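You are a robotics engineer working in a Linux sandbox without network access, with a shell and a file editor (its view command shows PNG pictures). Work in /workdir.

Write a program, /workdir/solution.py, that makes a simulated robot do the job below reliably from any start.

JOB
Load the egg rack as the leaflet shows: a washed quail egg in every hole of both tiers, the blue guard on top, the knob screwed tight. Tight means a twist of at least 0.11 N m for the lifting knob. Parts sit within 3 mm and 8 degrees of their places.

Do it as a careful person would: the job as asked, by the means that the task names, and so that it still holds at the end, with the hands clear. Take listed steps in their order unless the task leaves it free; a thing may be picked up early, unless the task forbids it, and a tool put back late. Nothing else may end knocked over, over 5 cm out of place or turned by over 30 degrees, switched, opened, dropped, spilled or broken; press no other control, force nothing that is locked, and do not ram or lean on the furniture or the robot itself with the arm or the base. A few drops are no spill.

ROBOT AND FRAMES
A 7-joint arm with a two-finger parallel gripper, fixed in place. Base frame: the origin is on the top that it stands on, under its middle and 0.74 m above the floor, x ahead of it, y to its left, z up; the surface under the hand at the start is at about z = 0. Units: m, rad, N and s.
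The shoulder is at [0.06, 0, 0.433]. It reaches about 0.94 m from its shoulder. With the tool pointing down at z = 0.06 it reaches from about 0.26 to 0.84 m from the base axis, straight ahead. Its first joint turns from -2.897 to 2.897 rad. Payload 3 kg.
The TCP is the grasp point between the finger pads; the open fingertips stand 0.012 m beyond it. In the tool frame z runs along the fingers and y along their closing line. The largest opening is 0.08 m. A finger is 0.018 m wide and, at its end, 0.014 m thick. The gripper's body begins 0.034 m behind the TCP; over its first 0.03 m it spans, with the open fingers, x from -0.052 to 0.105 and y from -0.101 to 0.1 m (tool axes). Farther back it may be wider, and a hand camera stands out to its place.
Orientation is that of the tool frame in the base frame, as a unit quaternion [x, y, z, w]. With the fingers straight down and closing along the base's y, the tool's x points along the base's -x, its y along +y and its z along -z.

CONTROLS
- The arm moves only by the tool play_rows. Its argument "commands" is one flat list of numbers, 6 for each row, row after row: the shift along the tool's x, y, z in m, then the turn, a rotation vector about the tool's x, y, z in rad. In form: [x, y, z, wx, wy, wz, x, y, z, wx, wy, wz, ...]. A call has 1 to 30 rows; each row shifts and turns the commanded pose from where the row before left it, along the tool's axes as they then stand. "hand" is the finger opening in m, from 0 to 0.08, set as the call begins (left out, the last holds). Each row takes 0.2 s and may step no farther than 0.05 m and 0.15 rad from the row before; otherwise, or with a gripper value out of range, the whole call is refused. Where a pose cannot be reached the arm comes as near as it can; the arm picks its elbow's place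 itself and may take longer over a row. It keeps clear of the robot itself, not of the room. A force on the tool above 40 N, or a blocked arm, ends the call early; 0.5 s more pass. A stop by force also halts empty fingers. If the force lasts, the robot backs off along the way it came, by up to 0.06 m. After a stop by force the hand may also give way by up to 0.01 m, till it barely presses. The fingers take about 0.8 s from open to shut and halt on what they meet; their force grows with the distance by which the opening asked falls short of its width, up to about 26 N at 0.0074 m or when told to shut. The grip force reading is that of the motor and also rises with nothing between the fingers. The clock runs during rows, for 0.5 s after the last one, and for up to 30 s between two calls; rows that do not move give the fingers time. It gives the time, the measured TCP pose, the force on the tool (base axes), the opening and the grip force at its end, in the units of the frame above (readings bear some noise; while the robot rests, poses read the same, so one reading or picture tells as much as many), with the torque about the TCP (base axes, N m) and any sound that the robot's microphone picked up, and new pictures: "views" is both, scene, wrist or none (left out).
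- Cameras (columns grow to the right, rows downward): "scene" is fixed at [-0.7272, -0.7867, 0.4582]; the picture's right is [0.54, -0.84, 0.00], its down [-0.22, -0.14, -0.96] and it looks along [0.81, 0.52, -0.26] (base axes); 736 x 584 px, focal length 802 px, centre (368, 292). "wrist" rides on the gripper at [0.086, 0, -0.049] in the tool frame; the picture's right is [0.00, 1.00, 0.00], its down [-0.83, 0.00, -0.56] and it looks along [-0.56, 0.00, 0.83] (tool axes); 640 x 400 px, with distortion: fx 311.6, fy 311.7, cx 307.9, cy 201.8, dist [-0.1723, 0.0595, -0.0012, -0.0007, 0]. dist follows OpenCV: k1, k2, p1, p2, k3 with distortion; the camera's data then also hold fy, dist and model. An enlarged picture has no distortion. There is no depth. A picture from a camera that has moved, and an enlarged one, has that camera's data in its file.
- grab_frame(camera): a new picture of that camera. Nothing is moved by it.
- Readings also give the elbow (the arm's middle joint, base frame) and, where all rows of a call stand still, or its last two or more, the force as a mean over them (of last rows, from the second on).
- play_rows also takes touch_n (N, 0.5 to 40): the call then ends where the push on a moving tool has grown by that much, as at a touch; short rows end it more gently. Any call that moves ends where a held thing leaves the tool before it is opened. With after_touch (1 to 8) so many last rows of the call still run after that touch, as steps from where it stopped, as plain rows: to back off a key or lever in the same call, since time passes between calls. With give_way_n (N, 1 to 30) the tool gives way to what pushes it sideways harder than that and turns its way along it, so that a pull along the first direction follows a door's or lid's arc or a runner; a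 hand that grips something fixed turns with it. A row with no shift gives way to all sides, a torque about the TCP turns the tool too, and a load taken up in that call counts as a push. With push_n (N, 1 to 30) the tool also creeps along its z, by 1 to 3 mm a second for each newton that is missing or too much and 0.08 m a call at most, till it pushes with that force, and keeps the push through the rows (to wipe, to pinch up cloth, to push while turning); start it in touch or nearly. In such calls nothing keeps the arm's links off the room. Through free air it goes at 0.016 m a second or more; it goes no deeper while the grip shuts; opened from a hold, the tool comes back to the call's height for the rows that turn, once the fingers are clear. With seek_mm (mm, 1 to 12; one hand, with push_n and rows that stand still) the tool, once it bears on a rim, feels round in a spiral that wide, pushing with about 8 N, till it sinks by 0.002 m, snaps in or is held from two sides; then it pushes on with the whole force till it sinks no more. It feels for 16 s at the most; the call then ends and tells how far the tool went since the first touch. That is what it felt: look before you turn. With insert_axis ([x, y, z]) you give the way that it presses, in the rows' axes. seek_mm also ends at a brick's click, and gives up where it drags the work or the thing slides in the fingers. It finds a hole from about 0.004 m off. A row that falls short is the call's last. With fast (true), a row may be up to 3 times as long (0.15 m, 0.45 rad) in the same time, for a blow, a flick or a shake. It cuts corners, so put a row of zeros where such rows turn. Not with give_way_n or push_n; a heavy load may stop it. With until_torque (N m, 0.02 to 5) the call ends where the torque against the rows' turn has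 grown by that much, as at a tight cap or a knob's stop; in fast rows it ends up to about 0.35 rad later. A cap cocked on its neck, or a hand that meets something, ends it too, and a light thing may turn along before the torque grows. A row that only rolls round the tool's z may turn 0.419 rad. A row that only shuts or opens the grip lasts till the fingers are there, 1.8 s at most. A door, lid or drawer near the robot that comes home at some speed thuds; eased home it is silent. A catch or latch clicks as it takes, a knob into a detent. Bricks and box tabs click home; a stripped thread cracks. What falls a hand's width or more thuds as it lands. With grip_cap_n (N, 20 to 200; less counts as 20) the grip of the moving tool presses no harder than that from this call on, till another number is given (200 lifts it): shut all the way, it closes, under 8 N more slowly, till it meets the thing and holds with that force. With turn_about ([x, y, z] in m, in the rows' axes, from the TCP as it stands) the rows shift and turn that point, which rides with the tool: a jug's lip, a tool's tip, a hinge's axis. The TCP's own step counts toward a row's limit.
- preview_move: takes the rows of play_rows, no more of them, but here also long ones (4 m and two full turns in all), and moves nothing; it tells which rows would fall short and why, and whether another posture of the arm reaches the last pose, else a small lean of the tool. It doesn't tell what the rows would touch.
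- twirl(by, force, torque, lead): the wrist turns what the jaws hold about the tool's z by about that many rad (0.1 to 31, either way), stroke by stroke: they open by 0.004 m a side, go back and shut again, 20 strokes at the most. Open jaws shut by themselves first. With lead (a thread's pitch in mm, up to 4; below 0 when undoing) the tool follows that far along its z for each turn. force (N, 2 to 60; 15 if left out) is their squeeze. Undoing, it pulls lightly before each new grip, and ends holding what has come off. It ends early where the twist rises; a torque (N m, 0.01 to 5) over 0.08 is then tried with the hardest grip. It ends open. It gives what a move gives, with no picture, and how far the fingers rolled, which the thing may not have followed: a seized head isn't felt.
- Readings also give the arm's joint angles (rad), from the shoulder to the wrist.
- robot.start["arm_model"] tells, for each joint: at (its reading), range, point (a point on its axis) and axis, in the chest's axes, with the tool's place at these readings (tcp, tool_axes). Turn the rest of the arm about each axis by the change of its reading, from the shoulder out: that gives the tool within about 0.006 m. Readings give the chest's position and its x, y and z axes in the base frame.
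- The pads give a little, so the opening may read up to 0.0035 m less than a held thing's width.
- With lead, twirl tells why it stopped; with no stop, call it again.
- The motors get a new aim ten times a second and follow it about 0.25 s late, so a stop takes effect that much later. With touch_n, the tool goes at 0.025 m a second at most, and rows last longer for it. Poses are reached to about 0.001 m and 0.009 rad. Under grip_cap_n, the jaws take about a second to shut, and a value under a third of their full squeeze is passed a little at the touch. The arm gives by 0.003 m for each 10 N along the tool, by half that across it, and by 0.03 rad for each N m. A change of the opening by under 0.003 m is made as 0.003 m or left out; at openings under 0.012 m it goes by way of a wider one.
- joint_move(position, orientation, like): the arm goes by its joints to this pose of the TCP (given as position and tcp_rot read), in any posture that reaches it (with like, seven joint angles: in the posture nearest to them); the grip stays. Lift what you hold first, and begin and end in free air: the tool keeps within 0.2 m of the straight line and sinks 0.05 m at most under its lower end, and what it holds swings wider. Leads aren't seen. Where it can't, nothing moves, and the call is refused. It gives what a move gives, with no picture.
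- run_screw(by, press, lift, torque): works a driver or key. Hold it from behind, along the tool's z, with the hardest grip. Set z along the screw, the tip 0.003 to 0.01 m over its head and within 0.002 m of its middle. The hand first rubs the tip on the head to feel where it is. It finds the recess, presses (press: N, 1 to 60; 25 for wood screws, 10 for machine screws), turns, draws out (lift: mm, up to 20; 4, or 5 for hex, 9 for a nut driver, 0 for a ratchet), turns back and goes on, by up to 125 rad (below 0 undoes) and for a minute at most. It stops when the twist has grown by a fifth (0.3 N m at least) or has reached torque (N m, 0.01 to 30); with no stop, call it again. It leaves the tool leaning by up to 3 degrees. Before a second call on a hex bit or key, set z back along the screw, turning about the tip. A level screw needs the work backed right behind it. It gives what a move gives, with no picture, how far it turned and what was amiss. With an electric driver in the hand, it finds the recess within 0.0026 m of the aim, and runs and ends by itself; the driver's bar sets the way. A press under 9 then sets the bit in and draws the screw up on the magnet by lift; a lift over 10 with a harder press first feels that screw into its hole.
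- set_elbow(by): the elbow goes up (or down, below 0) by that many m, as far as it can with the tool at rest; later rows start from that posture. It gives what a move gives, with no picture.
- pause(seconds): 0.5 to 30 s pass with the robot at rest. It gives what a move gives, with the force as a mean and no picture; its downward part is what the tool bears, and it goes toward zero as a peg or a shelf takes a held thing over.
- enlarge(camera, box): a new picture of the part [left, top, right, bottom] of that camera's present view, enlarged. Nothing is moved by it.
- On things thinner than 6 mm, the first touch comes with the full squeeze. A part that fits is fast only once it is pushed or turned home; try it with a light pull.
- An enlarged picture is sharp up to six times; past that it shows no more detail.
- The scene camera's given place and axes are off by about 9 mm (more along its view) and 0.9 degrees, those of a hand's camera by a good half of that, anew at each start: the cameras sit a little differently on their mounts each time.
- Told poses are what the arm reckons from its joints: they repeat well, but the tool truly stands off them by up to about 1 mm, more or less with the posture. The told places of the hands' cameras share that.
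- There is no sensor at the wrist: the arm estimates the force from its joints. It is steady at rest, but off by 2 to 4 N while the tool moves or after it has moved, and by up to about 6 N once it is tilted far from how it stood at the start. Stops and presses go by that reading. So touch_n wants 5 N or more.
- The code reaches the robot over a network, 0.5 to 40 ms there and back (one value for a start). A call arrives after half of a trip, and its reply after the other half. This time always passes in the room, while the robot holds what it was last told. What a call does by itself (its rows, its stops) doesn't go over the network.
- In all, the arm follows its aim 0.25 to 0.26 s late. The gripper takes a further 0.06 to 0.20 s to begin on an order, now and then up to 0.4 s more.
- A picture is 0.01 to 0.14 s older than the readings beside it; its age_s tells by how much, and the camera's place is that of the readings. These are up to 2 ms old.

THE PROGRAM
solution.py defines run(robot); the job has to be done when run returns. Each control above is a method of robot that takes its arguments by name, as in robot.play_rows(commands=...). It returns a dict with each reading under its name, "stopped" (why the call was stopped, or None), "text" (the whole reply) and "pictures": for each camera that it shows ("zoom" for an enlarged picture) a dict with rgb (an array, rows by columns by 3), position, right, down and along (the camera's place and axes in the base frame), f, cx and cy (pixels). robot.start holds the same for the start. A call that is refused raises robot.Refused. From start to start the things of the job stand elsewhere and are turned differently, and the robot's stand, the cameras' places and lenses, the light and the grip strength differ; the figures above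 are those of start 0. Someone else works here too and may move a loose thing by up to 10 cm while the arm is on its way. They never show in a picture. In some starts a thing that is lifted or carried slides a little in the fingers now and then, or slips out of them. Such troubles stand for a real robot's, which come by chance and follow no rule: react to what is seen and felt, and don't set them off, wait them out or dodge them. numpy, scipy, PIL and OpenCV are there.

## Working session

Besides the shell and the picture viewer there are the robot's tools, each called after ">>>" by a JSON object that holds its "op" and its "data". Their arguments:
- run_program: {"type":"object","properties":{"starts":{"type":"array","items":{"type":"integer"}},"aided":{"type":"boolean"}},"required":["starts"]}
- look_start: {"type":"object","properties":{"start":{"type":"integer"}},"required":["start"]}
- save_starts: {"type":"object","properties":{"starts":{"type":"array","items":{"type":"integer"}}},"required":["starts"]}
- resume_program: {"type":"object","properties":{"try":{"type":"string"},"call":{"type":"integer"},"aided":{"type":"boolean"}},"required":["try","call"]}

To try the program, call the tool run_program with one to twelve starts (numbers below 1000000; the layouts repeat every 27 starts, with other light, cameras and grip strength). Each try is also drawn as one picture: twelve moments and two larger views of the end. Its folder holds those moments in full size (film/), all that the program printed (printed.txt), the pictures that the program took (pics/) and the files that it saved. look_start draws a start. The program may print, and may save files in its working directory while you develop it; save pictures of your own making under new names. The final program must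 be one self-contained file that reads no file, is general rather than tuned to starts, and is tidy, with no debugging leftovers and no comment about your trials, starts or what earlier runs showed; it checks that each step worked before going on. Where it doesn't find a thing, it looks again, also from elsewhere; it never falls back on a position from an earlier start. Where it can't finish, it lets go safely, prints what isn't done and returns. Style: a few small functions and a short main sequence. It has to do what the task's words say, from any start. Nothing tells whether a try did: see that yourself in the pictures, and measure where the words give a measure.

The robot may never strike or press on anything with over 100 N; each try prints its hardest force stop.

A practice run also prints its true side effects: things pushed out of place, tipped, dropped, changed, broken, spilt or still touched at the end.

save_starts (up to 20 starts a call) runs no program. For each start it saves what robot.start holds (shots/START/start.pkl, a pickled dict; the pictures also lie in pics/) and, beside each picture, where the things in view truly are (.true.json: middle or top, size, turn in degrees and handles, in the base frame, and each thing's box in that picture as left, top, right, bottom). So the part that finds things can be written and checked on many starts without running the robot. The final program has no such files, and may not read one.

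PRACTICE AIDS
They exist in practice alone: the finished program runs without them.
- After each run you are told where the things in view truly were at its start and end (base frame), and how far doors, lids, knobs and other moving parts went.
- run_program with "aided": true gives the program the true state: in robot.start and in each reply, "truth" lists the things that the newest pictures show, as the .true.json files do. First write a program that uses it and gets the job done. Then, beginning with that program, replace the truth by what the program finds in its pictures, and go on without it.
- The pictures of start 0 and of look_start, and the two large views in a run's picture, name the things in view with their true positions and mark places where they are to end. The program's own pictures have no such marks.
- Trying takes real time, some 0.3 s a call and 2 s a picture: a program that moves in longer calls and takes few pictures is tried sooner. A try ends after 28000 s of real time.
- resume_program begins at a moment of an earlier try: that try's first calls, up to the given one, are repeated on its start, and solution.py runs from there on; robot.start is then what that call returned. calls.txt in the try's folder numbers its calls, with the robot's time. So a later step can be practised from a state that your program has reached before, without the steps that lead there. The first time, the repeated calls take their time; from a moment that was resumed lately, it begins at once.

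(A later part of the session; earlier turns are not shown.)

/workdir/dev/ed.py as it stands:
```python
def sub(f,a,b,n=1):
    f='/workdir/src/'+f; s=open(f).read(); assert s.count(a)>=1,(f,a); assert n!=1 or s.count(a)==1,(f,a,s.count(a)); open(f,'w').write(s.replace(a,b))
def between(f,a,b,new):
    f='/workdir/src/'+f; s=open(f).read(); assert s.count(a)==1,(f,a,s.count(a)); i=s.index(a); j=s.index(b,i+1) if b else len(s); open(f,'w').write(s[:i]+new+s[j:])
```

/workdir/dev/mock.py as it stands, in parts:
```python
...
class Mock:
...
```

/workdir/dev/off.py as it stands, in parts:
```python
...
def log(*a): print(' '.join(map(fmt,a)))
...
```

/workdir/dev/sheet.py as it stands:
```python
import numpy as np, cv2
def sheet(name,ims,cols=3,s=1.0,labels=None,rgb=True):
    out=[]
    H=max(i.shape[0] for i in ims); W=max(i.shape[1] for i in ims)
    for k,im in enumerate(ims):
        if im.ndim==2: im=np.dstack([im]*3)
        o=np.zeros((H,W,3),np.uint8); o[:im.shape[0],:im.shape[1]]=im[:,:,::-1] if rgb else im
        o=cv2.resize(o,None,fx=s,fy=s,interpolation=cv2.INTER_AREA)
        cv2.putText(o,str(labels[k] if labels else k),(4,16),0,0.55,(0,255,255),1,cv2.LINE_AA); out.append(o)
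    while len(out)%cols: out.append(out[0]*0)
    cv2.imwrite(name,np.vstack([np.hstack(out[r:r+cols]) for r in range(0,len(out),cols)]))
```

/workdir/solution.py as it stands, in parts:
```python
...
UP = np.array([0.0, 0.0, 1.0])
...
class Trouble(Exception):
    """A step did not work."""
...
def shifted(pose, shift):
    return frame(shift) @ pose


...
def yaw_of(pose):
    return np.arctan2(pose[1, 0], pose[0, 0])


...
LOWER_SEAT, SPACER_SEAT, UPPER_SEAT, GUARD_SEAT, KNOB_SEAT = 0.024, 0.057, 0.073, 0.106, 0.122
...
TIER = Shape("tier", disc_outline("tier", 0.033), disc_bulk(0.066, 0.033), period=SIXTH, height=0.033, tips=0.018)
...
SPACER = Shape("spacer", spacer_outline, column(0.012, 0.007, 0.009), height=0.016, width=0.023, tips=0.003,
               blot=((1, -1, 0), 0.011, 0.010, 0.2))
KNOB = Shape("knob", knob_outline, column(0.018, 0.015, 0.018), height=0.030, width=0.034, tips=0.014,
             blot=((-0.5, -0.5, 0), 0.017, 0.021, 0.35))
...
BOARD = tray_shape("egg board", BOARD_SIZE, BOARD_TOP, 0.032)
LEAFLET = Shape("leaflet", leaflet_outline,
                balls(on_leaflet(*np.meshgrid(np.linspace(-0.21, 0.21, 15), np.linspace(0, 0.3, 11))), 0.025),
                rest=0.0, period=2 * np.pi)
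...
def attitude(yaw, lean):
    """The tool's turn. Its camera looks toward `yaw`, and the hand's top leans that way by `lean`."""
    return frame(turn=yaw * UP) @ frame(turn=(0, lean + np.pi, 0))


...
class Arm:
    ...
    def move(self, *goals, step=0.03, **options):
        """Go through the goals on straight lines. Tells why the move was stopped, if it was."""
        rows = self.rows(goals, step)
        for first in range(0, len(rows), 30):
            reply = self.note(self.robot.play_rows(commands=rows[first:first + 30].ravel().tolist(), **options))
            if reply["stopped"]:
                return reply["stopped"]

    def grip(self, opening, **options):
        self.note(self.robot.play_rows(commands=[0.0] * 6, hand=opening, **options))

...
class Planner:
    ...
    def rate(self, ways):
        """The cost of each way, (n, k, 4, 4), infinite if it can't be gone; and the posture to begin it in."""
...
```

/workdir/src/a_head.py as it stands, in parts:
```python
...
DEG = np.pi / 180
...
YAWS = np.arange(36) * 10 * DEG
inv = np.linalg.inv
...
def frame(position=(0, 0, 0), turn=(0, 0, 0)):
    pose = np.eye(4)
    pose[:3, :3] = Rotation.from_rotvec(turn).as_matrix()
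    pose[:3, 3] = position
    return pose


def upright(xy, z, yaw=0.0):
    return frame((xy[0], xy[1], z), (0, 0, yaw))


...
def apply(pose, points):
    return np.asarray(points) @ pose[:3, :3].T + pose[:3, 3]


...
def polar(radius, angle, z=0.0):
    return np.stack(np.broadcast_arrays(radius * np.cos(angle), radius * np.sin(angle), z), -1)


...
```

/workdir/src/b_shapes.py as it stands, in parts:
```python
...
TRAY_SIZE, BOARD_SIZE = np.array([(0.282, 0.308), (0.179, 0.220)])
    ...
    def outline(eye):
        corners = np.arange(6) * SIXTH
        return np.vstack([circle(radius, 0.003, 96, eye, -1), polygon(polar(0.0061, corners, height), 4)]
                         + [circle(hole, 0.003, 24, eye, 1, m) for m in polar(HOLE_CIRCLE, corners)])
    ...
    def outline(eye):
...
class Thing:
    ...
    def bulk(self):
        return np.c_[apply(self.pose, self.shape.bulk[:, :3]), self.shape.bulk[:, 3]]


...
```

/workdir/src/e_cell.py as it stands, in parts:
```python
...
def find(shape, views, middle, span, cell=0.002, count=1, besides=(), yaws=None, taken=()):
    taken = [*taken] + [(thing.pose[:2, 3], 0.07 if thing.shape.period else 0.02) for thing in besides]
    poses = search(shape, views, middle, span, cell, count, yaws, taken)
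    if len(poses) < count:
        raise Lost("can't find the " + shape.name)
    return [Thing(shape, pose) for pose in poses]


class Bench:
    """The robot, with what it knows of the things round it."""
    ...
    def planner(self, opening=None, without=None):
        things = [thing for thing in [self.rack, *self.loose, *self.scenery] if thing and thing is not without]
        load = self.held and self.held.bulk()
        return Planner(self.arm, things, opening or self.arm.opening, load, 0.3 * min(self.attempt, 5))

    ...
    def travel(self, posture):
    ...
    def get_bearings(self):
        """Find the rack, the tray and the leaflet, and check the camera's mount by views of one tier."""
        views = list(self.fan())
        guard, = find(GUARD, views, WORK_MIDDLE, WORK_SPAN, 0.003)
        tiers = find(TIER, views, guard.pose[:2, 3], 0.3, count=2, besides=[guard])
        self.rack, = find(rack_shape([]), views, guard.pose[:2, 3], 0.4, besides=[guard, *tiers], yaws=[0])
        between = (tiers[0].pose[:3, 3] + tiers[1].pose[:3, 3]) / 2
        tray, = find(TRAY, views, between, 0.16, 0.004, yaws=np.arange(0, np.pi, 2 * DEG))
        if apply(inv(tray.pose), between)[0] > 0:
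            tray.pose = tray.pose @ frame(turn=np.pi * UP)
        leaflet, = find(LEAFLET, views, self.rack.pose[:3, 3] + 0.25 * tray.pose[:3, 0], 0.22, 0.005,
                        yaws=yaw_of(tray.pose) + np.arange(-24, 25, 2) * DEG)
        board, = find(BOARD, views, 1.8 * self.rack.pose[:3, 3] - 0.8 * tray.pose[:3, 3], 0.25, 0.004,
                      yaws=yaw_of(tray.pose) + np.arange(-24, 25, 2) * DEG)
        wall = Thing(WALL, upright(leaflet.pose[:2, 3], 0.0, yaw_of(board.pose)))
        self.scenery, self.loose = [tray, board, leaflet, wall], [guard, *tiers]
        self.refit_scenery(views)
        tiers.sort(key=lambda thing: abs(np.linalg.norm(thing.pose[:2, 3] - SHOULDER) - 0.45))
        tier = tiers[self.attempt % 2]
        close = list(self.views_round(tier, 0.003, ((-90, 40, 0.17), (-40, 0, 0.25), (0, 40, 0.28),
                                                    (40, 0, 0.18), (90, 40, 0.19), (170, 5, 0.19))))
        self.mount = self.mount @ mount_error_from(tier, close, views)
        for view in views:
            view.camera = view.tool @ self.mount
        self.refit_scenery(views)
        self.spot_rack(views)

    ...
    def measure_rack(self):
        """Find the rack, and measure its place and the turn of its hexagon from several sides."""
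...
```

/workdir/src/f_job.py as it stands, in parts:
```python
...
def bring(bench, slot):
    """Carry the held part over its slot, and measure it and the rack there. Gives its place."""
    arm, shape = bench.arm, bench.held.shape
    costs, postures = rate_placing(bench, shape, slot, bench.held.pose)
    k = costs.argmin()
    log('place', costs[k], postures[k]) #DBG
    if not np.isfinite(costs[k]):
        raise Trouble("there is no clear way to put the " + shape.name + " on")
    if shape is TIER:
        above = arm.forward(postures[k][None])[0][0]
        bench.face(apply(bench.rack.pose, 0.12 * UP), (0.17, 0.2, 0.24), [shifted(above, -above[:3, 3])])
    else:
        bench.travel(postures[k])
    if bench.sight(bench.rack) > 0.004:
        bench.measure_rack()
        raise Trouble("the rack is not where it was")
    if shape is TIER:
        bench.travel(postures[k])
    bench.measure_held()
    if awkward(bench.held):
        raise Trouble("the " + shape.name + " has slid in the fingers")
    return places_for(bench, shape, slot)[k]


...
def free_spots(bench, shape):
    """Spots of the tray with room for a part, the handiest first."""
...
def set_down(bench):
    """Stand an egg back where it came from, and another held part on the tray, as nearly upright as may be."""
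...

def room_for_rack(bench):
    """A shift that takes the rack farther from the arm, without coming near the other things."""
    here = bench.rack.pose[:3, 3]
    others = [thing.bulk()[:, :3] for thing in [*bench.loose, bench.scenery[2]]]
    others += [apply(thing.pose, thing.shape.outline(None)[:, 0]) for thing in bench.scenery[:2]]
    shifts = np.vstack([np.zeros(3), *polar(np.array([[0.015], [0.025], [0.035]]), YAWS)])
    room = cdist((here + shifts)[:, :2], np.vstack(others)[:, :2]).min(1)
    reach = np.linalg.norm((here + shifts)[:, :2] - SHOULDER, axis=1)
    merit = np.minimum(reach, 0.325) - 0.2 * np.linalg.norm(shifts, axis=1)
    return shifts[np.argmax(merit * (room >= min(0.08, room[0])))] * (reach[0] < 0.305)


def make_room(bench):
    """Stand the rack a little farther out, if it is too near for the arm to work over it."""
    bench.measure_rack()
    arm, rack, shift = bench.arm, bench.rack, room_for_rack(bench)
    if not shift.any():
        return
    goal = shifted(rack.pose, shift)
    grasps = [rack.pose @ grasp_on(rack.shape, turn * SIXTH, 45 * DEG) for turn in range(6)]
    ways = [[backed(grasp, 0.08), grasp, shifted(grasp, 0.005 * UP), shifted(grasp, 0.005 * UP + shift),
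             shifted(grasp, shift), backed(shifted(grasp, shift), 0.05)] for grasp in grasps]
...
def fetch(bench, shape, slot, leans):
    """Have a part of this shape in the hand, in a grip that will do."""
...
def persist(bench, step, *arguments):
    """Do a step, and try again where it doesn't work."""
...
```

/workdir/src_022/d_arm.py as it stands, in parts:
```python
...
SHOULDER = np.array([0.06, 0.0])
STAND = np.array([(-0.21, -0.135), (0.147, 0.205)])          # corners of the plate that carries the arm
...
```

```bash
cd /workdir && cat runs/022_start70/log.txt | cut -c1-170 | sed -n 61,80p; cat > dev/gaps.py <<'EOF'
exec(open('/workdir/dev/off.py').read())
import re
for run in open('/workdir/dev/layouts.txt').read().split():
    seen={}
    for l in open(f'/workdir/runs/{run}/log.txt'):
        g=re.match(r' *(\d+) +(scenery|search) ([a-z ]+?) (?:[\d.]+ )?\((\S+) (\S+) (\S+) y(\S+)',l)
        if not g: continue
        p=upright((float(g[4])/1e3,float(g[5])/1e3),float(g[6])/1e3,float(g[7])*DEG)
        if g[2]=='scenery' or g[3]=='rack' and 'rack' not in seen: seen[g[3]]=p
    r=seen['rack'][:3,3]
    print(run,'reach %.3f'%np.linalg.norm(r[:2]-SHOULDER),'leaf',apply(inv(seen['leaflet']),r)[:2]*1000,'tray',apply(inv(seen['tray']),r)[:2]*1000,'board',apply(inv(seen['egg board']),r)[:2]*1000)
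EOF
python3 dev/gaps.py; grep -l "rack is not where" runs/*/log.txt; grep -h "is not where" runs/0[12]*/log.txt | sed 's/^ *[0-9]* //' | sort | uniq -c
```

```text
 57 stock egg (538.5 86.2 13.0 y0.0 t0.0) pic 11,12,13
 60   search rack 0.52 (300.5 -133.5 0.0 y0.0 t0.0)
 72 TROUBLE can't find the rack
 78   search rack 0.54 (273.0 -69.0 0.0 y0.0 t0.0)
 78 TROUBLE can't get a view of the rack
 84   search rack 0.52 (275.5 -68.5 0.0 y0.0 t0.0)
 84 TROUBLE can't get a view of the rack
 90   search rack 0.47 (274.0 -68.0 0.0 y0.0 t0.0)
 90 TROUBLE can't get a view of the rack
 96   search rack 0.55 (274.5 -67.5 0.0 y0.0 t0.0)
100 TROUBLE can't get a view of the rack
107   search rack 0.54 (273.0 -69.0 0.0 y0.0 t0.0)
113 TROUBLE can't get a view of the rack
119   search rack 0.50 (271.5 -68.5 0.0 y0.0 t0.0)
119 TROUBLE can't get a view of the rack
125   search rack 0.51 (272.0 -68.0 0.0 y0.0 t0.0)
128 TROUBLE can't get a view of the rack
011_start0 reach 0.287 leaf [-185.92  187.7 ] tray [  0.95 265.63] board [  33.15 -233.22]
011_start1 reach 0.313 leaf [-176.77  -36.36] tray [ 62.41 269.55] board [  73.93 -210.34]
011_start2 reach 0.289 leaf [-200.98    7.02] tray [ 12.37 244.22] board [  56.1 -228.5]
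011_start5 reach 0.312 leaf [-170.98   94.79] tray [  0.09 286.03] board [  67.17 -203.55]
011_start6 reach 0.324 leaf [-152.52  -10.98] tray [ 59.82 252.49] board [ 105.02 -216.38]
011_start7 reach 0.309 leaf [-146.4  -28.5] tray [ 21.07 265.63] board [  80.27 -237.21]
009_start3 reach 0.488 leaf [-212.73   70.65] tray [-16.08 258.72] board [   8.94 -217.43]
009_start20 reach 0.277 leaf [-215.06   27.39] tray [ 37.06 273.77] board [  40.09 -226.26]
015_start10 reach 0.351 leaf [-136.02   63.86] tray [ 77.79 297.04] board [ 119.74 -216.72]
015_start9 reach 0.317 leaf [-216.84  -97.72] tray [-26.53 260.31] board [  42.46 -228.25]
015_start4 reach 0.286 leaf [-236.26   26.25] tray [ -8.07 283.79] board [  21.29 -215.43]
015_start11 reach 0.315 leaf [-173.06   15.82] tray [ 17.14 287.45] board [  69.28 -197.18]
015_start3 reach 0.487 leaf [-218.04   69.8 ] tray [-20.88 257.54] board [   4.47 -219.14]
018_start22 reach 0.301 leaf [-139.96  111.81] tray [ 31.17 269.25] board [  82.51 -224.34]
018_start15 reach 0.291 leaf [-199.42 -134.52] tray [ 21.04 258.94] board [  51.19 -221.92]
018_start16 reach 0.274 leaf [-221.12  -40.16] tray [ 23.94 271.97] board [  39.24 -242.79]
018_start20 reach 0.278 leaf [-214.68   26.81] tray [ 37.32 272.14] board [  40.3  -227.33]
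018_start12 reach 0.388 leaf [-247.5   -25.02] tray [  4.95 271.  ] board [  17.41 -232.17]
runs/011_start6/log.txt
runs/015_start0/log.txt
      2 TROUBLE the egg is not where it was
      3 TROUBLE the knob is not where it was
      3 TROUBLE the rack is not where it was
      2 TROUBLE the spacer is not where it was
```

```bash
cd /workdir && for r in 011_start6 015_start0; do echo $r; grep -n -B4 -A3 "rack is not where" runs/$r/log.txt | cut -c1-150; done; for f in $(grep -l "is not where" runs/0[12]*/log.txt); do echo $f $(grep -B1 "is not where" $f | grep sight | cut -c1-110 | head -1); done
```

```text
011_start6
67- 73 NOTE play_rows ["stopped in row 17: touch [382.20 91.30 121.70]
68- 73   lowered [-0.93 -0.29 62.92] [2.10 6.80 -0.80] True
69- 73 TROUBLE the tier does not go down
70- 76 place 1.58 [0.63 0.20 -0.09 2.62 -0.79 0.95 -0.34]
71: 79 TROUBLE the rack is not where it was
72- 82 place 1.59 [0.63 0.20 -0.09 2.62 -0.79 0.95 -0.34]
73: 85 TROUBLE the rack is not where it was
74- 88 Traceback (most recent call last):
75-  File "solution.py", line 1124, in run
76-    try: real_run(Spy(robot))
015_start0
351-608 sight rack (352.4 -91.5 0.0 y-9.3 t0.0) match 0.60 moved 11.29 pic 98
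352-611   search rack 0.41 (348.4 -101.5 0.0 y-9.3 t0.0)
353-620   search rack 0.25 (348.4 -101.5 0.0 y-9.3 t0.0)
354-620 post (348.4 -101.7 0.0 y-10.2 t0.0) 0.78 pic 100,101,102
355:620 TROUBLE the rack is not where it was
356-622 place 1.36 [-0.34 -0.02 -0.00 3.00 -0.01 0.16 0.90]
357-625   search rack 0.19 (347.4 -97.7 0.0 y-10.2 t0.0)
358-625 sight rack (348.6 -101.8 0.0 y-10.3 t0.0) match 0.76 moved 0.23 pic 104
runs/011_start2/log.txt 251 sight spacer (411.9 -160.3 10.0 y0.0 t0.0) match 0.39 moved 2.07 pic 45
runs/011_start5/log.txt 236 sight spacer (126.1 -406.0 10.0 y0.0 t0.0) match 0.42 moved 1.85 pic 44
runs/011_start6/log.txt
runs/015_start0/log.txt
runs/022_start57/log.txt 616 sight knob (647.8 235.1 10.0 y0.0 t0.0) match 0.38 moved 7.19 pic 110
runs/022_start75/log.txt
```

```bash
cd /workdir && python3 - <<'EOF'
exec(open('/workdir/dev/ed.py').read())
between('f_job.py','def room_for_rack(bench):','def make_room(bench):','''def room_for_rack(bench):
    """A short shift that gives the rack room toward the arm and the leaflet, and keeps off the other things."""
    tray, board, leaflet, _ = bench.scenery
    others = [thing.bulk()[:, :3] for thing in [*bench.loose, leaflet]]
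    others += [apply(thing.pose, thing.shape.outline(None)[:, 0]) for thing in (tray, board)]
    lengths = np.r_[0, 0.015:0.11:0.01][:, None]
    shifts = polar(lengths, YAWS)
    spots = bench.rack.pose[:3, 3] + shifts
    gaps = np.linalg.norm(spots[:, :, None, :2] - np.vstack(others)[:, :2], axis=3).min(2)
    reach = np.linalg.norm(spots[..., :2] - SHOULDER, axis=2)
    lack = np.maximum(0, 0.305 - reach) + np.maximum(0, apply(inv(leaflet.pose), spots)[..., 0] + 0.13)
    costs = 2 * lack + np.maximum(0, 0.325 - reach) + 0.2 * lengths + 1.2 * np.maximum(0, lengths - 0.035)
    costs[np.minimum.accumulate(gaps) < min(0.08, gaps[0, 0])] = np.inf
    return shifts.reshape(-1, 3)[costs.argmin()] * (lack[0, 0] > 0)


''')
sub('f_job.py','"""Stand the rack a little farther out, if it is too near for the arm to work over it."""','"""Move the rack a little, if it stands where the arm can\'t work over it."""')
EOF
cat > dev/mock_extra.py <<'EOF'
def any_way_up(shape,spot,view): return frame(spot),0.0
_init=Mock.__init__
def _i(s,run):
    run,*seed=run.split(':'); _init(s,run)
    if seed:
        rng=np.random.default_rng(int(seed[0])); T={n:p for n,p in s.things}; r=T['rack']
        while True:
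            a=rng.uniform(0,6.283); d=rng.uniform(0.05,0.1); p=r[:3,3]+polar(d,a)
            ok=all(np.linalg.norm(np.maximum(0,abs(apply(inv(T[n]),p)[:2])-sz/2))>0.072 for n,sz in(('tray',TRAY_SIZE),('egg board',BOARD_SIZE)))
            ok=ok and apply(inv(T['leaflet']),p)[0]<-0.075 and np.linalg.norm(p[:2]-np.clip(p[:2],*STAND))>0.072
            if ok: break
        r[:3,3]=p; print('    rack',p*1000,'reach %.3f'%np.linalg.norm(p[:2]-SHOULDER),'leaf %.3f'%apply(inv(T['leaflet']),p)[0])
Mock.__init__=_i
EOF
./build.sh; dev/mockall.sh 011_start0:1 011_start1:2 011_start2:3 011_start5:4 011_start6:5 011_start7:6 009_start3:7 009_start20:8 015_start10:9 015_start9:10 015_start4:11 015_start11:12 018_start22:13 018_start15:14 018_start16:15 018_start12:16 2>&1 | cut -c1-200
```

```text
1586 solution.py
    rack [303.55 -29.64   0.  ] reach 0.245 leaf -0.244
    room (303.5 -29.6 0.0 y0.0 t0.0) [57.45 -48.21 0.00] 0.21 [1.47 0.72 -0.88 2.67 0.26 0.73 -0.78]
      route 43 10
      route 70 8
The rack is loaded and its knob is tight.
011_start0:1 calls 585 23s t0.8/45 e1.6/20 e1.2/20 e1.4/20 e0.9/10 e0.8/10 e1.5/10 s1.3/45 t0.7/45 e1.9/10 e1.5/20 e2.0/20 e1.4/10 e1.4/10 e2.2/10 g1.4/0 k0.8/0
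    rack [288.34 115.58   0.  ] reach 0.256 leaf -0.228
    room (288.3 115.6 0.0 y0.0 t0.0) [47.63 27.50 0.00] 0.20 [1.16 0.51 -0.41 2.46 -0.04 0.96 -0.29]
The rack is loaded and its knob is tight.
011_start1:2 calls 584 25s t0.8/45 e1.7/20 e1.5/20 e1.3/10 e1.0/10 e0.9/10 e1.5/10 s2.3/45 t0.6/45 e2.1/20 e2.1/20 e1.6/20 e1.5/10 e1.4/10 e1.9/0 g1.6/0 k1.0/0
    rack [375.6 153.2   0. ] reach 0.351 leaf -0.147
The rack is loaded and its knob is tight.
011_start2:3 calls 545 23s t0.8/45 e1.4/20 e1.3/20 e1.0/10 e0.9/10 e0.9/10 e1.5/10 s1.9/45 t0.5/45 e1.7/20 e1.8/20 e1.6/10 e1.3/10 e1.5/10 e1.6/0 g1.0/0 k0.6/0
    rack [ 412.28 -160.98    0.  ] reach 0.387 leaf -0.103
    room (412.3 -161.0 0.0 y0.0 t0.0) [-34.47 6.08 0.00] 0.30 [-0.02 0.35 -0.10 2.76 -2.20 0.73 -0.02]
The rack is loaded and its knob is tight.
011_start5:4 calls 578 22s t0.8/45 e1.4/20 e0.9/10 e1.3/20 e1.0/10 e0.9/10 e1.5/10 s1.2/45 t0.5/45 e1.8/20 e1.5/10 e1.7/20 e1.3/10 e1.5/10 e1.7/0 g0.9/0 k0.5/0
    rack [309.51  76.32   0.  ] reach 0.261 leaf -0.217
    room (309.5 76.3 0.0 y0.0 t0.0) [42.29 15.39 0.00] 0.26 [-0.29 0.39 0.11 2.66 0.76 0.83 0.14]
The rack is loaded and its knob is tight.
011_start6:5 calls 582 24s t0.8/45 e1.7/20 e1.6/20 e1.2/20 e1.0/10 e1.0/20 e1.7/10 s1.2/45 t0.4/45 e2.2/20 e2.1/20 e1.7/20 e1.5/20 e1.7/30 e2.1/10 g1.5/0 k0.6/0
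    rack [283.26  95.56   0.  ] reach 0.243 leaf -0.212
    room (283.3 95.6 0.0 y0.0 t0.0) [61.08 22.23 0.00] 0.57 [1.15 0.49 -0.42 2.52 -0.07 0.92 -0.29]
The rack is loaded and its knob is tight.
011_start7:6 calls 588 25s t0.8/45 e1.8/20 e1.6/20 e1.3/20 e1.0/10 e0.9/10 e1.5/10 s2.1/15 t0.4/45 e2.1/20 e2.0/20 e1.7/20 e1.4/10 e1.3/10 e1.5/10 g1.5/0 k0.8/0
    rack [470.34 219.03   0.  ] reach 0.465 leaf -0.274
The rack is loaded and its knob is tight.
009_start3:7 calls 560 22s t0.8/45 e1.1/10 e1.2/10 e1.1/10 e1.0/10 e0.9/10 e1.6/10 s1.2/45 t0.6/45 e1.5/20 e1.6/0 e1.6/0 e1.9/20 e1.8/30 e3.3/30 g0.5/0 k14.3/40 k0.2/0
    rack [428.61  86.66   0.  ] reach 0.379 leaf -0.096
    TROUBLE can't find the egg board
    TROUBLE can't find the egg board
    TROUBLE can't find the egg board
    TROUBLE can't find the egg board
    TROUBLE can't find the egg board
    TROUBLE can't find the egg board
    TROUBLE can't find the egg board
    TROUBLE can't find the egg board
    TROUBLE can't find the egg board
    TROUBLE can't find the egg board
Not finished: can't find the egg board. Still to go on: 1 x guard, 2 x tier, 1 x spacer, 1 x knob, 12 x egg
015_start10:9 calls 195 1s 
    rack [245.03 147.62   0.  ] reach 0.237 leaf -0.276
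    room (245.0 147.6 0.0 y0.0 t0.0) [85.00 0.00 0.00] 0.34 [0.35 0.43 0.05 2.53 0.32 0.94 0.11]
The rack is loaded and its knob is tight.
009_start20:8 calls 581 24s t0.8/45 e1.7/10 e1.7/20 e1.1/10 e1.0/20 e0.9/10 e1.5/10 s1.5/45 t0.5/45 e2.1/20 e2.1/20 e1.7/10 e1.6/20 e1.6/20 e2.1/10 g1.6/0 k0.9/0
    rack [430.59 -70.99   0.  ] reach 0.377 leaf -0.162
      route 30 8
The rack is loaded and its knob is tight.
015_start9:10 calls 552 21s t0.8/45 e1.4/20 e1.0/10 e1.1/20 e0.8/10 e0.8/10 e1.4/10 s1.2/45 t0.4/45 e1.7/0 e1.4/10 e1.7/10 e1.8/10 e1.1/10 e2.2/0 g0.8/0 k0.5/0
    rack [ 294.17 -107.12    0.  ] reach 0.258 leaf -0.248
    room (294.2 -107.1 0.0 y0.0 t0.0) [51.68 -18.81 0.00] 0.22 [-0.23 0.48 -0.03 2.42 -0.20 1.01 -0.09]
The rack is loaded and its knob is tight.
015_start4:11 calls 576 23s t0.8/45 e1.7/10 e1.0/10 e1.5/20 e0.9/10 e0.9/10 e1.5/10 s1.1/45 t0.8/45 e2.0/20 e1.4/10 e2.1/20 e1.2/10 e1.5/10 e1.5/0 g1.3/0 k0.7/0
    rack [310.37 -80.7    0.  ] reach 0.263 leaf -0.234
    room (310.4 -80.7 0.0 y0.0 t0.0) [35.35 -42.13 0.00] 0.22 [0.92 0.49 -0.65 2.70 -0.40 0.67 -0.41]
      route 21 10
The rack is loaded and its knob is tight.
015_start11:12 calls 584 23s t0.8/45 e1.6/10 e1.2/20 e1.5/20 e0.9/10 e0.9/10 e1.5/10 s1.1/45 t0.5/45 e2.2/20 e1.6/10 e2.1/20 e1.2/10 e1.6/20 e2.8/30 g1.4/0 k0.7/0
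    rack [313.64  42.64   0.  ] reach 0.257 leaf -0.179
    room (313.6 42.6 0.0 y0.0 t0.0) [44.32 7.81 0.00] 1.33 [-0.37 0.40 0.10 2.62 0.66 0.85 0.15]
The rack is loaded and its knob is tight.
018_start22:13 calls 594 23s t1.1/45 e1.8/20 e1.5/20 e1.2/20 e1.0/10 e1.0/20 e1.6/10 s1.2/45 t0.4/45 e2.0/20 e2.0/20 e1.7/20 e1.3/10 e1.4/20 e2.5/30 g1.6/0 k0.8/0
    rack [ 349.64 -195.93    0.  ] reach 0.350 leaf -0.133
The rack is loaded and its knob is tight.
018_start15:14 calls 546 21s t0.8/45 e1.4/20 e1.4/20 e0.9/10 e0.9/10 e0.8/10 e1.5/10 s2.0/15 t0.5/45 e1.7/20 e1.7/20 e1.5/10 e1.4/10 e1.3/10 e1.3/0 g1.0/0 k0.6/0
    rack [272.3  -86.18   0.  ] reach 0.229 leaf -0.271
    room (272.3 -86.2 0.0 y0.0 t0.0) [70.48 -25.65 0.00] 0.24 [-0.19 0.44 -0.03 2.51 -0.17 0.97 -0.06]
      route 47 9
The rack is loaded and its knob is tight.
018_start16:15 calls 590 24s t0.8/45 e1.7/20 e1.2/20 e1.6/20 e0.9/10 e1.0/10 e1.5/10 s1.1/45 t0.4/45 e2.2/20 e1.7/20 e2.2/20 e1.7/10 e1.6/20 e2.3/20 g1.9/0 k0.8/0
    rack [217.19 288.31   0.  ] reach 0.328 leaf -0.317
      route 25 9
The rack is loaded and its knob is tight.
018_start12:16 calls 561 20s t0.8/45 e2.7/10 e1.2/20 e1.4/20 e0.9/10 e0.9/10 e1.5/10 s1.3/45 t0.5/45 e1.9/20 e1.6/20 e1.6/10 e1.4/10 e1.5/10 e1.4/0 g1.1/0 k0.9/0
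```

```bash
cd /workdir && python3 - <<'EOF'
exec(open('/workdir/dev/ed.py').read())
sub('e_cell.py','''        leaflet, = find(LEAFLET, views, self.rack.pose[:3, 3] + 0.25 * tray.pose[:3, 0], 0.22, 0.005,
                        yaws=yaw_of(tray.pose) + np.arange(-24, 25, 2) * DEG)
        board, = find(BOARD, views, 1.8 * self.rack.pose[:3, 3] - 0.8 * tray.pose[:3, 3], 0.25, 0.004,
                      yaws=yaw_of(tray.pose) + np.arange(-24, 25, 2) * DEG)
''','''        middle, span = self.rack.pose[:3, 3], 0.25 + 0.04 * self.attempt
        yaws = yaw_of(tray.pose) + np.arange(-24, 25, 2) * DEG
        leaflet, = find(LEAFLET, views, middle + 0.25 * tray.pose[:3, 0], span - 0.03, 0.005, yaws=yaws)
        board, = find(BOARD, views, middle + 0.8 * (middle - tray.pose[:3, 3]), span, 0.004, yaws=yaws)
''')
sub('f_job.py','''        bench.measure_rack()
        raise Trouble("the rack is not where it was")
    if shape is TIER:''','''        bench.measure_rack()
        if not bench.mounted and room_for_rack(bench).any():
            set_down(bench)
            make_room(bench)
        raise Trouble("the rack is not where it was")
    if shape is TIER:''')
EOF
cat > dev/harness.py <<'EOF'


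def toss(bench, height, lean):
    arm, shape = bench.arm, bench.held.shape
    spots = free_spots(bench, shape)[:4]
    tools = [shifted(attitude(yaw, lean * DEG), spot + height * UP) for spot in spots for yaw in YAWS[::3]]
    costs, postures = bench.planner(0.05).rate([[shifted(t, 0.06 * UP), t] for t in tools])
    costs += np.random.default_rng(int(height * 1000 + abs(arm.home[0]) * 1000)).random(len(costs)) * 0.5
    bench.travel(postures[costs.argmin()])
    arm.move(tools[costs.argmin()], step=0.015)
    arm.grip(0.05)
    arm.move(shifted(arm.pose, 0.06 * UP))
    log('TOSSED', shape.name, height, lean, tools[costs.argmin()])
    bench.held, bench.stocked = None, False


def have(bench, shape, slot, leans):
    fetch(bench, shape, slot, leans)
    bring(bench, slot)


def real_run(robot):
    bench = Bench(robot)
    persist(bench, Bench.get_bearings)
    persist(bench, Bench.take_stock)
    persist(bench, make_room)
    for shape, slot, leans, tosses in ((KNOB, KNOB_SEAT * UP, (0, 40), ((0.05, 40), (0.09, 45), (0.18, 0))), (SPACER, SPACER_SEAT * UP, (45, 15, 0), ((0.04, -15), (0.1, 0)))):
        try:
            persist(bench, have, shape, slot, leans)
            for height, lean in tosses:
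                toss(bench, height, lean)
                persist(bench, have, shape, slot, leans)
                print(shape.name, 'regained at attempt', bench.attempt)
            set_down(bench)
        except Trouble as trouble:
            print(shape.name, 'FAILED', trouble)
            if bench.held: break
            bench.wanted.remove(shape)
EOF
./build.sh; python3 dev/mock.py 015_start10:9 021_start29 022_start70 2>&1 | cut -c1-200; cat dev/harness.py >> solution.py
```

```text
1589 solution.py
    rack [428.61  86.66   0.  ] reach 0.379 leaf -0.096
    TROUBLE can't find the egg board
    room (428.6 86.7 0.0 y0.0 t0.0) [-35.00 0.00 0.00] 0.37 [-0.25 0.36 0.12 2.72 1.92 0.72 0.06]
The rack is loaded and its knob is tight.
015_start10:9 calls 593 24s t0.9/45 e1.4/20 e1.3/20 e1.0/10 e1.0/10 e0.9/10 e1.5/10 s3.7/15 t0.6/45 e1.8/20 e1.7/20 e1.5/10 e1.4/10 e1.4/10 e1.4/0 g1.1/0 k0.7/0
    room (321.5 129.5 0.0 y0.0 t0.0) [34.47 6.08 0.00] 0.20 [0.72 0.52 -0.05 2.34 -0.27 1.05 -0.14]
The rack is loaded and its knob is tight.
021_start29 calls 567 25s t0.8/45 e1.4/10 e1.4/20 e1.0/10 e0.9/10 e0.9/10 e1.5/10 s2.1/15 t0.5/45 e1.9/10 e1.9/20 e1.5/20 e1.5/10 e1.3/10 e2.4/20 g1.1/0 k0.8/0
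    room (301.5 -138.5 0.0 y0.0 t0.0) [30.31 -17.50 0.00] 0.24 [0.13 0.37 -0.15 2.69 -0.96 0.78 -0.13]
The rack is loaded and its knob is tight.
022_start70 calls 576 25s t0.8/45 e1.6/20 e1.0/10 e1.6/20 e0.9/10 e1.0/10 e1.5/10 s1.2/45 t0.4/45 e1.9/20 e1.4/20 e2.1/20 e1.5/10 e1.4/10 e1.8/0 g1.3/0 k0.7/0
```

>>> {"op": "run_program", "data": {"starts": [70,57,3,10,12,5], "aided": true}}

```text
start 70: the program ran to its end; ended at 755 s after 552 calls; force stops 0; side effects: none; picture: runs/023_start70/film.png
truly, at the start (base frame, m): egg rack foot middle [0.299, -0.135, 0.067], turned -64.0 degrees; egg tier middle [0.11, -0.22, 0.027], turned -130.0 degrees; washed quail egg middle [0.466, 0.162, 0.03], turned -136.0 degrees; washed quail egg middle [0.429, 0.126, 0.03], turned -46.0 degrees; washed quail egg middle [0.392, 0.089, 0.03], turned 44.0 degrees; washed quail egg middle [0.354, 0.053, 0.03], turned 134.0 degrees; washed quail egg middle [0.502, 0.125, 0.03], turned -136.0 degrees; washed quail egg middle [0.465, 0.088, 0.03], turned -46.0 degrees; egg tier middle [0.006, -0.342, 0.027], turned -130.0 degrees; washed quail egg middle [0.428, 0.052, 0.03], turned 44.0 degrees; washed quail egg middle [0.391, 0.016, 0.03], turned 134.0 degrees; washed quail egg middle [0.539, 0.087, 0.03], turned -136.0 degrees; washed quail egg middle [0.501, 0.051, 0.03], turned -46.0 degrees; washed quail egg middle [0.464, 0.015, 0.03], turned 44.0 degrees; washed quail egg middle [0.427, -0.021, 0.03], turned 134.0 degrees; orange spacer middle [0.099, -0.398, 0.018], turned -3.0 degrees
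truly, at the end (base frame, m): egg rack foot middle [0.329, -0.154, 0.067], turned -64.0 degrees; egg tier middle [0.11, -0.22, 0.027], turned -130.0 degrees; washed quail egg middle [0.466, 0.162, 0.03], turned -136.0 degrees; washed quail egg middle [0.429, 0.126, 0.03], turned -46.0 degrees; washed quail egg middle [0.392, 0.089, 0.03], turned 44.0 degrees; washed quail egg middle [0.354, 0.053, 0.03], turned 134.0 degrees; washed quail egg middle [0.502, 0.125, 0.03], turned -136.0 degrees; washed quail egg middle [0.465, 0.088, 0.03], turned -46.0 degrees; egg tier middle [0.006, -0.342, 0.027], turned -130.0 degrees; washed quail egg middle [0.428, 0.052, 0.03], turned 44.0 degrees; washed quail egg middle [0.391, 0.016, 0.03], turned 134.0 degrees; washed quail egg middle [0.539, 0.087, 0.03], turned -136.0 degrees; washed quail egg middle [0.501, 0.051, 0.03], turned -46.0 degrees; washed quail egg middle [0.464, 0.015, 0.03], turned 44.0 degrees; washed quail egg middle [0.427, -0.021, 0.03], turned 134.0 degrees; orange spacer middle [0.054, -0.369, 0.021], turned -169.0 degrees
knob regained at attempt 1
knob regained at attempt 1
knob regained at attempt 0
spacer regained at attempt 1
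spacer FAILED can't find the spacer
mounted 0 real 511 s, cpu 112 s

start 57: the program ran to its end; ended at 996 s after 729 calls; force stops 0; side effects: none; picture: runs/023_start57/film.png
truly, at the start (base frame, m): egg rack foot middle [0.463, 0.278, 0.067], turned -88.0 degrees; egg tier middle [0.641, 0.237, 0.027], turned 2.0 degrees; washed quail egg middle [0.165, 0.215, 0.03], turned 0.0 degrees; washed quail egg middle [0.217, 0.215, 0.03], turned 90.0 degrees; washed quail egg middle [0.268, 0.216, 0.03], turned -180.0 degrees; washed quail egg middle [0.321, 0.216, 0.03], turned -90.0 degrees; washed quail egg middle [0.165, 0.267, 0.03], turned 0.0 degrees; washed quail egg middle [0.216, 0.267, 0.03], turned 90.0 degrees; egg tier middle [0.801, 0.243, 0.027], turned 2.0 degrees; washed quail egg middle [0.268, 0.268, 0.03], turned 180.0 degrees; washed quail egg middle [0.32, 0.268, 0.03], turned -90.0 degrees; washed quail egg middle [0.164, 0.319, 0.03], turned 0.0 degrees; washed quail egg middle [0.216, 0.319, 0.03], turned 90.0 degrees; washed quail egg middle [0.268, 0.32, 0.03], turned 180.0 degrees; washed quail egg middle [0.32, 0.32, 0.03], turned -90.0 degrees; orange spacer middle [0.733, 0.377, 0.018], turned 102.0 degrees
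truly, at the end (base frame, m): egg rack foot middle [0.463, 0.278, 0.067], turned -88.0 degrees; egg tier middle [0.641, 0.237, 0.027], turned 2.0 degrees; washed quail egg middle [0.165, 0.215, 0.03], turned 0.0 degrees; washed quail egg middle [0.217, 0.215, 0.03], turned 90.0 degrees; washed quail egg middle [0.268, 0.216, 0.03], turned -180.0 degrees; washed quail egg middle [0.321, 0.216, 0.03], turned -90.0 degrees; washed quail egg middle [0.165, 0.267, 0.03], turned 0.0 degrees; washed quail egg middle [0.216, 0.267, 0.03], turned 90.0 degrees; egg tier middle [0.801, 0.243, 0.027], turned 2.0 degrees; washed quail egg middle [0.268, 0.268, 0.03], turned 180.0 degrees; washed quail egg middle [0.32, 0.268, 0.03], turned -90.0 degrees; washed quail egg middle [0.164, 0.319, 0.03], turned 0.0 degrees; washed quail egg middle [0.216, 0.319, 0.03], turned 90.0 degrees; washed quail egg middle [0.268, 0.32, 0.03], turned 180.0 degrees; washed quail egg middle [0.32, 0.32, 0.03], turned -90.0 degrees; orange spacer middle [0.756, 0.347, 0.018], turned 5.0 degrees
knob regained at attempt 1
knob FAILED can't find the knob
spacer regained at attempt 0
spacer regained at attempt 0
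mounted 0 real 704 s, cpu 180 s

start 3: the program ran to its end; ended at 1091 s after 814 calls; force stops 0; side effects: none; picture: runs/023_start3/film.png
truly, at the start (base frame, m): egg rack foot middle [0.463, 0.278, 0.067], turned -88.0 degrees; egg tier middle [0.641, 0.237, 0.027], turned 2.0 degrees; washed quail egg middle [0.165, 0.215, 0.03], turned 0.0 degrees; washed quail egg middle [0.217, 0.215, 0.03], turned 90.0 degrees; washed quail egg middle [0.268, 0.216, 0.03], turned -180.0 degrees; washed quail egg middle [0.321, 0.216, 0.03], turned -90.0 degrees; washed quail egg middle [0.165, 0.267, 0.03], turned 0.0 degrees; washed quail egg middle [0.216, 0.267, 0.03], turned 90.0 degrees; egg tier middle [0.801, 0.243, 0.027], turned 2.0 degrees; washed quail egg middle [0.268, 0.268, 0.03], turned 180.0 degrees; washed quail egg middle [0.32, 0.268, 0.03], turned -90.0 degrees; washed quail egg middle [0.164, 0.319, 0.03], turned 0.0 degrees; washed quail egg middle [0.216, 0.319, 0.03], turned 90.0 degrees; washed quail egg middle [0.268, 0.32, 0.03], turned 180.0 degrees; washed quail egg middle [0.32, 0.32, 0.03], turned -90.0 degrees; orange spacer middle [0.733, 0.377, 0.018], turned 102.0 degrees
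truly, at the end (base frame, m): egg rack foot middle [0.463, 0.278, 0.067], turned -88.0 degrees; egg tier middle [0.641, 0.237, 0.027], turned 2.0 degrees; washed quail egg middle [0.321, 0.216, 0.03], turned -90.0 degrees; egg tier middle [0.801, 0.243, 0.027], turned 2.0 degrees; orange spacer middle [0.728, 0.423, 0.021], turned -97.0 degrees; blue egg guard middle [0.635, 0.374, 0.018], turned 2.0 degrees; lifting knob middle [0.653, 0.355, 0.028], turned -119.0 degrees; tier board middle [0.719, 0.305, 0.016], turned 2.0 degrees; egg rack leaflet middle [0.484, 0.595, 0.133], turned 8.0 degrees
knob regained at attempt 1
knob FAILED the knob is not where it was
spacer regained at attempt 0
spacer FAILED there is no clear way to take the toppled spacer
mounted 0 real 725 s, cpu 201 s

start 10: the program ran to its end; ended at 837 s after 572 calls; force stops 0; side effects: none; picture: runs/023_start10/film.png
truly, at the start (base frame, m): egg rack foot middle [0.385, 0.13, 0.067], turned 22.0 degrees; egg tier middle [0.228, -0.074, 0.027], turned -94.0 degrees; washed quail egg middle [0.214, 0.428, 0.03], turned -90.0 degrees; washed quail egg middle [0.214, 0.376, 0.03], turned 0.0 degrees; washed quail egg middle [0.214, 0.324, 0.03], turned 90.0 degrees; washed quail egg middle [0.214, 0.272, 0.03], turned 180.0 degrees; washed quail egg middle [0.266, 0.428, 0.03], turned -90.0 degrees; washed quail egg middle [0.266, 0.376, 0.03], turned 0.0 degrees; egg tier middle [0.217, -0.234, 0.027], turned -94.0 degrees; washed quail egg middle [0.266, 0.324, 0.03], turned 90.0 degrees; washed quail egg middle [0.266, 0.272, 0.03], turned 180.0 degrees; washed quail egg middle [0.318, 0.428, 0.03], turned -90.0 degrees; washed quail egg middle [0.318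, 0.376, 0.03], turned 0.0 degrees; washed quail egg middle [0.318, 0.324, 0.03], turned 90.0 degrees; washed quail egg middle [0.318, 0.272, 0.03], turned 180.0 degrees; orange spacer middle [0.404, -0.219, 0.018], turned 19.0 degrees
truly, at the end (base frame, m): egg rack foot middle [0.385, 0.13, 0.067], turned 22.0 degrees; egg tier middle [0.228, -0.074, 0.027], turned -94.0 degrees; washed quail egg middle [0.214, 0.428, 0.03], turned -90.0 degrees; washed quail egg middle [0.214, 0.376, 0.03], turned 0.0 degrees; washed quail egg middle [0.214, 0.324, 0.03], turned 90.0 degrees; washed quail egg middle [0.214, 0.272, 0.03], turned 180.0 degrees; washed quail egg middle [0.266, 0.428, 0.03], turned -90.0 degrees; washed quail egg middle [0.266, 0.376, 0.03], turned 0.0 degrees; egg tier middle [0.217, -0.234, 0.027], turned -94.0 degrees; washed quail egg middle [0.266, 0.324, 0.03], turned 90.0 degrees; washed quail egg middle [0.266, 0.272, 0.03], turned 180.0 degrees; washed quail egg middle [0.318, 0.428, 0.03], turned -90.0 degrees; washed quail egg middle [0.318, 0.376, 0.03], turned 0.0 degrees; washed quail egg middle [0.318, 0.324, 0.03], turned 90.0 degrees; washed quail egg middle [0.318, 0.272, 0.03], turned 180.0 degrees; orange spacer middle [0.306, -0.179, 0.018], turned -28.0 degrees
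knob regained at attempt 3
knob regained at attempt 3
knob regained at attempt 0
spacer regained at attempt 4
spacer regained at attempt 1
mounted 0 real 575 s, cpu 135 s

start 12: the program ran to its end; ended at 778 s after 591 calls; force stops 0; side effects: none; picture: runs/023_start12/film.png
truly, at the start (base frame, m): egg rack foot middle [0.275, 0.331, 0.067], turned -91.0 degrees; egg tier middle [0.238, 0.121, 0.027], turned -85.0 degrees; washed quail egg middle [0.214, 0.628, 0.03], turned -90.0 degrees; washed quail egg middle [0.214, 0.576, 0.03], turned 0.0 degrees; washed quail egg middle [0.214, 0.524, 0.03], turned 90.0 degrees; washed quail egg middle [0.214, 0.472, 0.03], turned 180.0 degrees; washed quail egg middle [0.266, 0.628, 0.03], turned -90.0 degrees; washed quail egg middle [0.266, 0.576, 0.03], turned 0.0 degrees; egg tier middle [0.252, -0.038, 0.027], turned -85.0 degrees; washed quail egg middle [0.266, 0.524, 0.03], turned 90.0 degrees; washed quail egg middle [0.266, 0.472, 0.03], turned 180.0 degrees; washed quail egg middle [0.318, 0.628, 0.03], turned -90.0 degrees; washed quail egg middle [0.318, 0.576, 0.03], turned 0.0 degrees; washed quail egg middle [0.318, 0.524, 0.03], turned 90.0 degrees; washed quail egg middle [0.318, 0.472, 0.03], turned 180.0 degrees; orange spacer middle [0.35, -0.071, 0.018], turned 101.0 degrees
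truly, at the end (base frame, m): egg rack foot middle [0.275, 0.331, 0.067], turned -91.0 degrees; egg tier middle [0.238, 0.121, 0.027], turned -85.0 degrees; washed quail egg middle [0.214, 0.628, 0.03], turned -90.0 degrees; washed quail egg middle [0.214, 0.576, 0.03], turned 0.0 degrees; washed quail egg middle [0.214, 0.524, 0.03], turned 90.0 degrees; washed quail egg middle [0.214, 0.472, 0.03], turned 180.0 degrees; washed quail egg middle [0.266, 0.628, 0.03], turned -90.0 degrees; washed quail egg middle [0.266, 0.576, 0.03], turned 0.0 degrees; egg tier middle [0.252, -0.038, 0.027], turned -85.0 degrees; washed quail egg middle [0.266, 0.524, 0.03], turned 90.0 degrees; washed quail egg middle [0.266, 0.472, 0.03], turned 180.0 degrees; washed quail egg middle [0.318, 0.628, 0.03], turned -90.0 degrees; washed quail egg middle [0.318, 0.576, 0.03], turned 0.0 degrees; washed quail egg middle [0.318, 0.524, 0.03], turned 90.0 degrees; washed quail egg middle [0.318, 0.472, 0.03], turned 180.0 degrees; orange spacer middle [0.265, -0.02, 0.021], turned -58.0 degrees
knob regained at attempt 1
knob FAILED can't find the knob
spacer regained at attempt 0
spacer FAILED can't find the spacer
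mounted 0 real 554 s, cpu 135 s

start 5: the program ran to its end; ended at 848 s after 626 calls; force stops 0; side effects: none; picture: runs/023_start5/film.png
truly, at the start (base frame, m): egg rack foot middle [0.338, -0.142, 0.067], turned -146.0 degrees; egg tier middle [0.141, -0.216, 0.027], turned -141.0 degrees; washed quail egg middle [0.454, 0.151, 0.03], turned -135.0 degrees; washed quail egg middle [0.417, 0.114, 0.03], turned -45.0 degrees; washed quail egg middle [0.381, 0.078, 0.03], turned 45.0 degrees; washed quail egg middle [0.344, 0.041, 0.03], turned 135.0 degrees; washed quail egg middle [0.491, 0.114, 0.03], turned -135.0 degrees; washed quail egg middle [0.454, 0.078, 0.03], turned -45.0 degrees; egg tier middle [0.017, -0.317, 0.027], turned -141.0 degrees; washed quail egg middle [0.417, 0.041, 0.03], turned 45.0 degrees; washed quail egg middle [0.38, 0.004, 0.03], turned 135.0 degrees; washed quail egg middle [0.527, 0.078, 0.03], turned -135.0 degrees; washed quail egg middle [0.491, 0.041, 0.03], turned -45.0 degrees; washed quail egg middle [0.454, 0.004, 0.03], turned 45.0 degrees; washed quail egg middle [0.417, -0.033, 0.03], turned 135.0 degrees; orange spacer middle [0.126, -0.406, 0.018], turned -138.0 degrees
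truly, at the end (base frame, m): egg rack foot middle [0.338, -0.142, 0.067], turned -146.0 degrees; egg tier middle [0.141, -0.216, 0.027], turned -141.0 degrees; washed quail egg middle [0.454, 0.151, 0.03], turned -135.0 degrees; washed quail egg middle [0.417, 0.114, 0.03], turned -45.0 degrees; washed quail egg middle [0.381, 0.078, 0.03], turned 45.0 degrees; washed quail egg middle [0.344, 0.041, 0.03], turned 135.0 degrees; washed quail egg middle [0.491, 0.114, 0.03], turned -135.0 degrees; washed quail egg middle [0.454, 0.078, 0.03], turned -45.0 degrees; egg tier middle [0.017, -0.317, 0.027], turned -141.0 degrees; washed quail egg middle [0.417, 0.041, 0.03], turned 45.0 degrees; washed quail egg middle [0.38, 0.004, 0.03], turned 135.0 degrees; washed quail egg middle [0.527, 0.078, 0.03], turned -135.0 degrees; washed quail egg middle [0.491, 0.041, 0.03], turned -45.0 degrees; washed quail egg middle [0.454, 0.004, 0.03], turned 45.0 degrees; washed quail egg middle [0.417, -0.033, 0.03], turned 135.0 degrees; orange spacer middle [0.12, -0.467, 0.021], turned 148.0 degrees
knob regained at attempt 3
knob FAILED the knob is not where it was
spacer regained at attempt 0
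spacer FAILED the spacer lies another way than was thought
mounted 0 real 576 s, cpu 145 s
```

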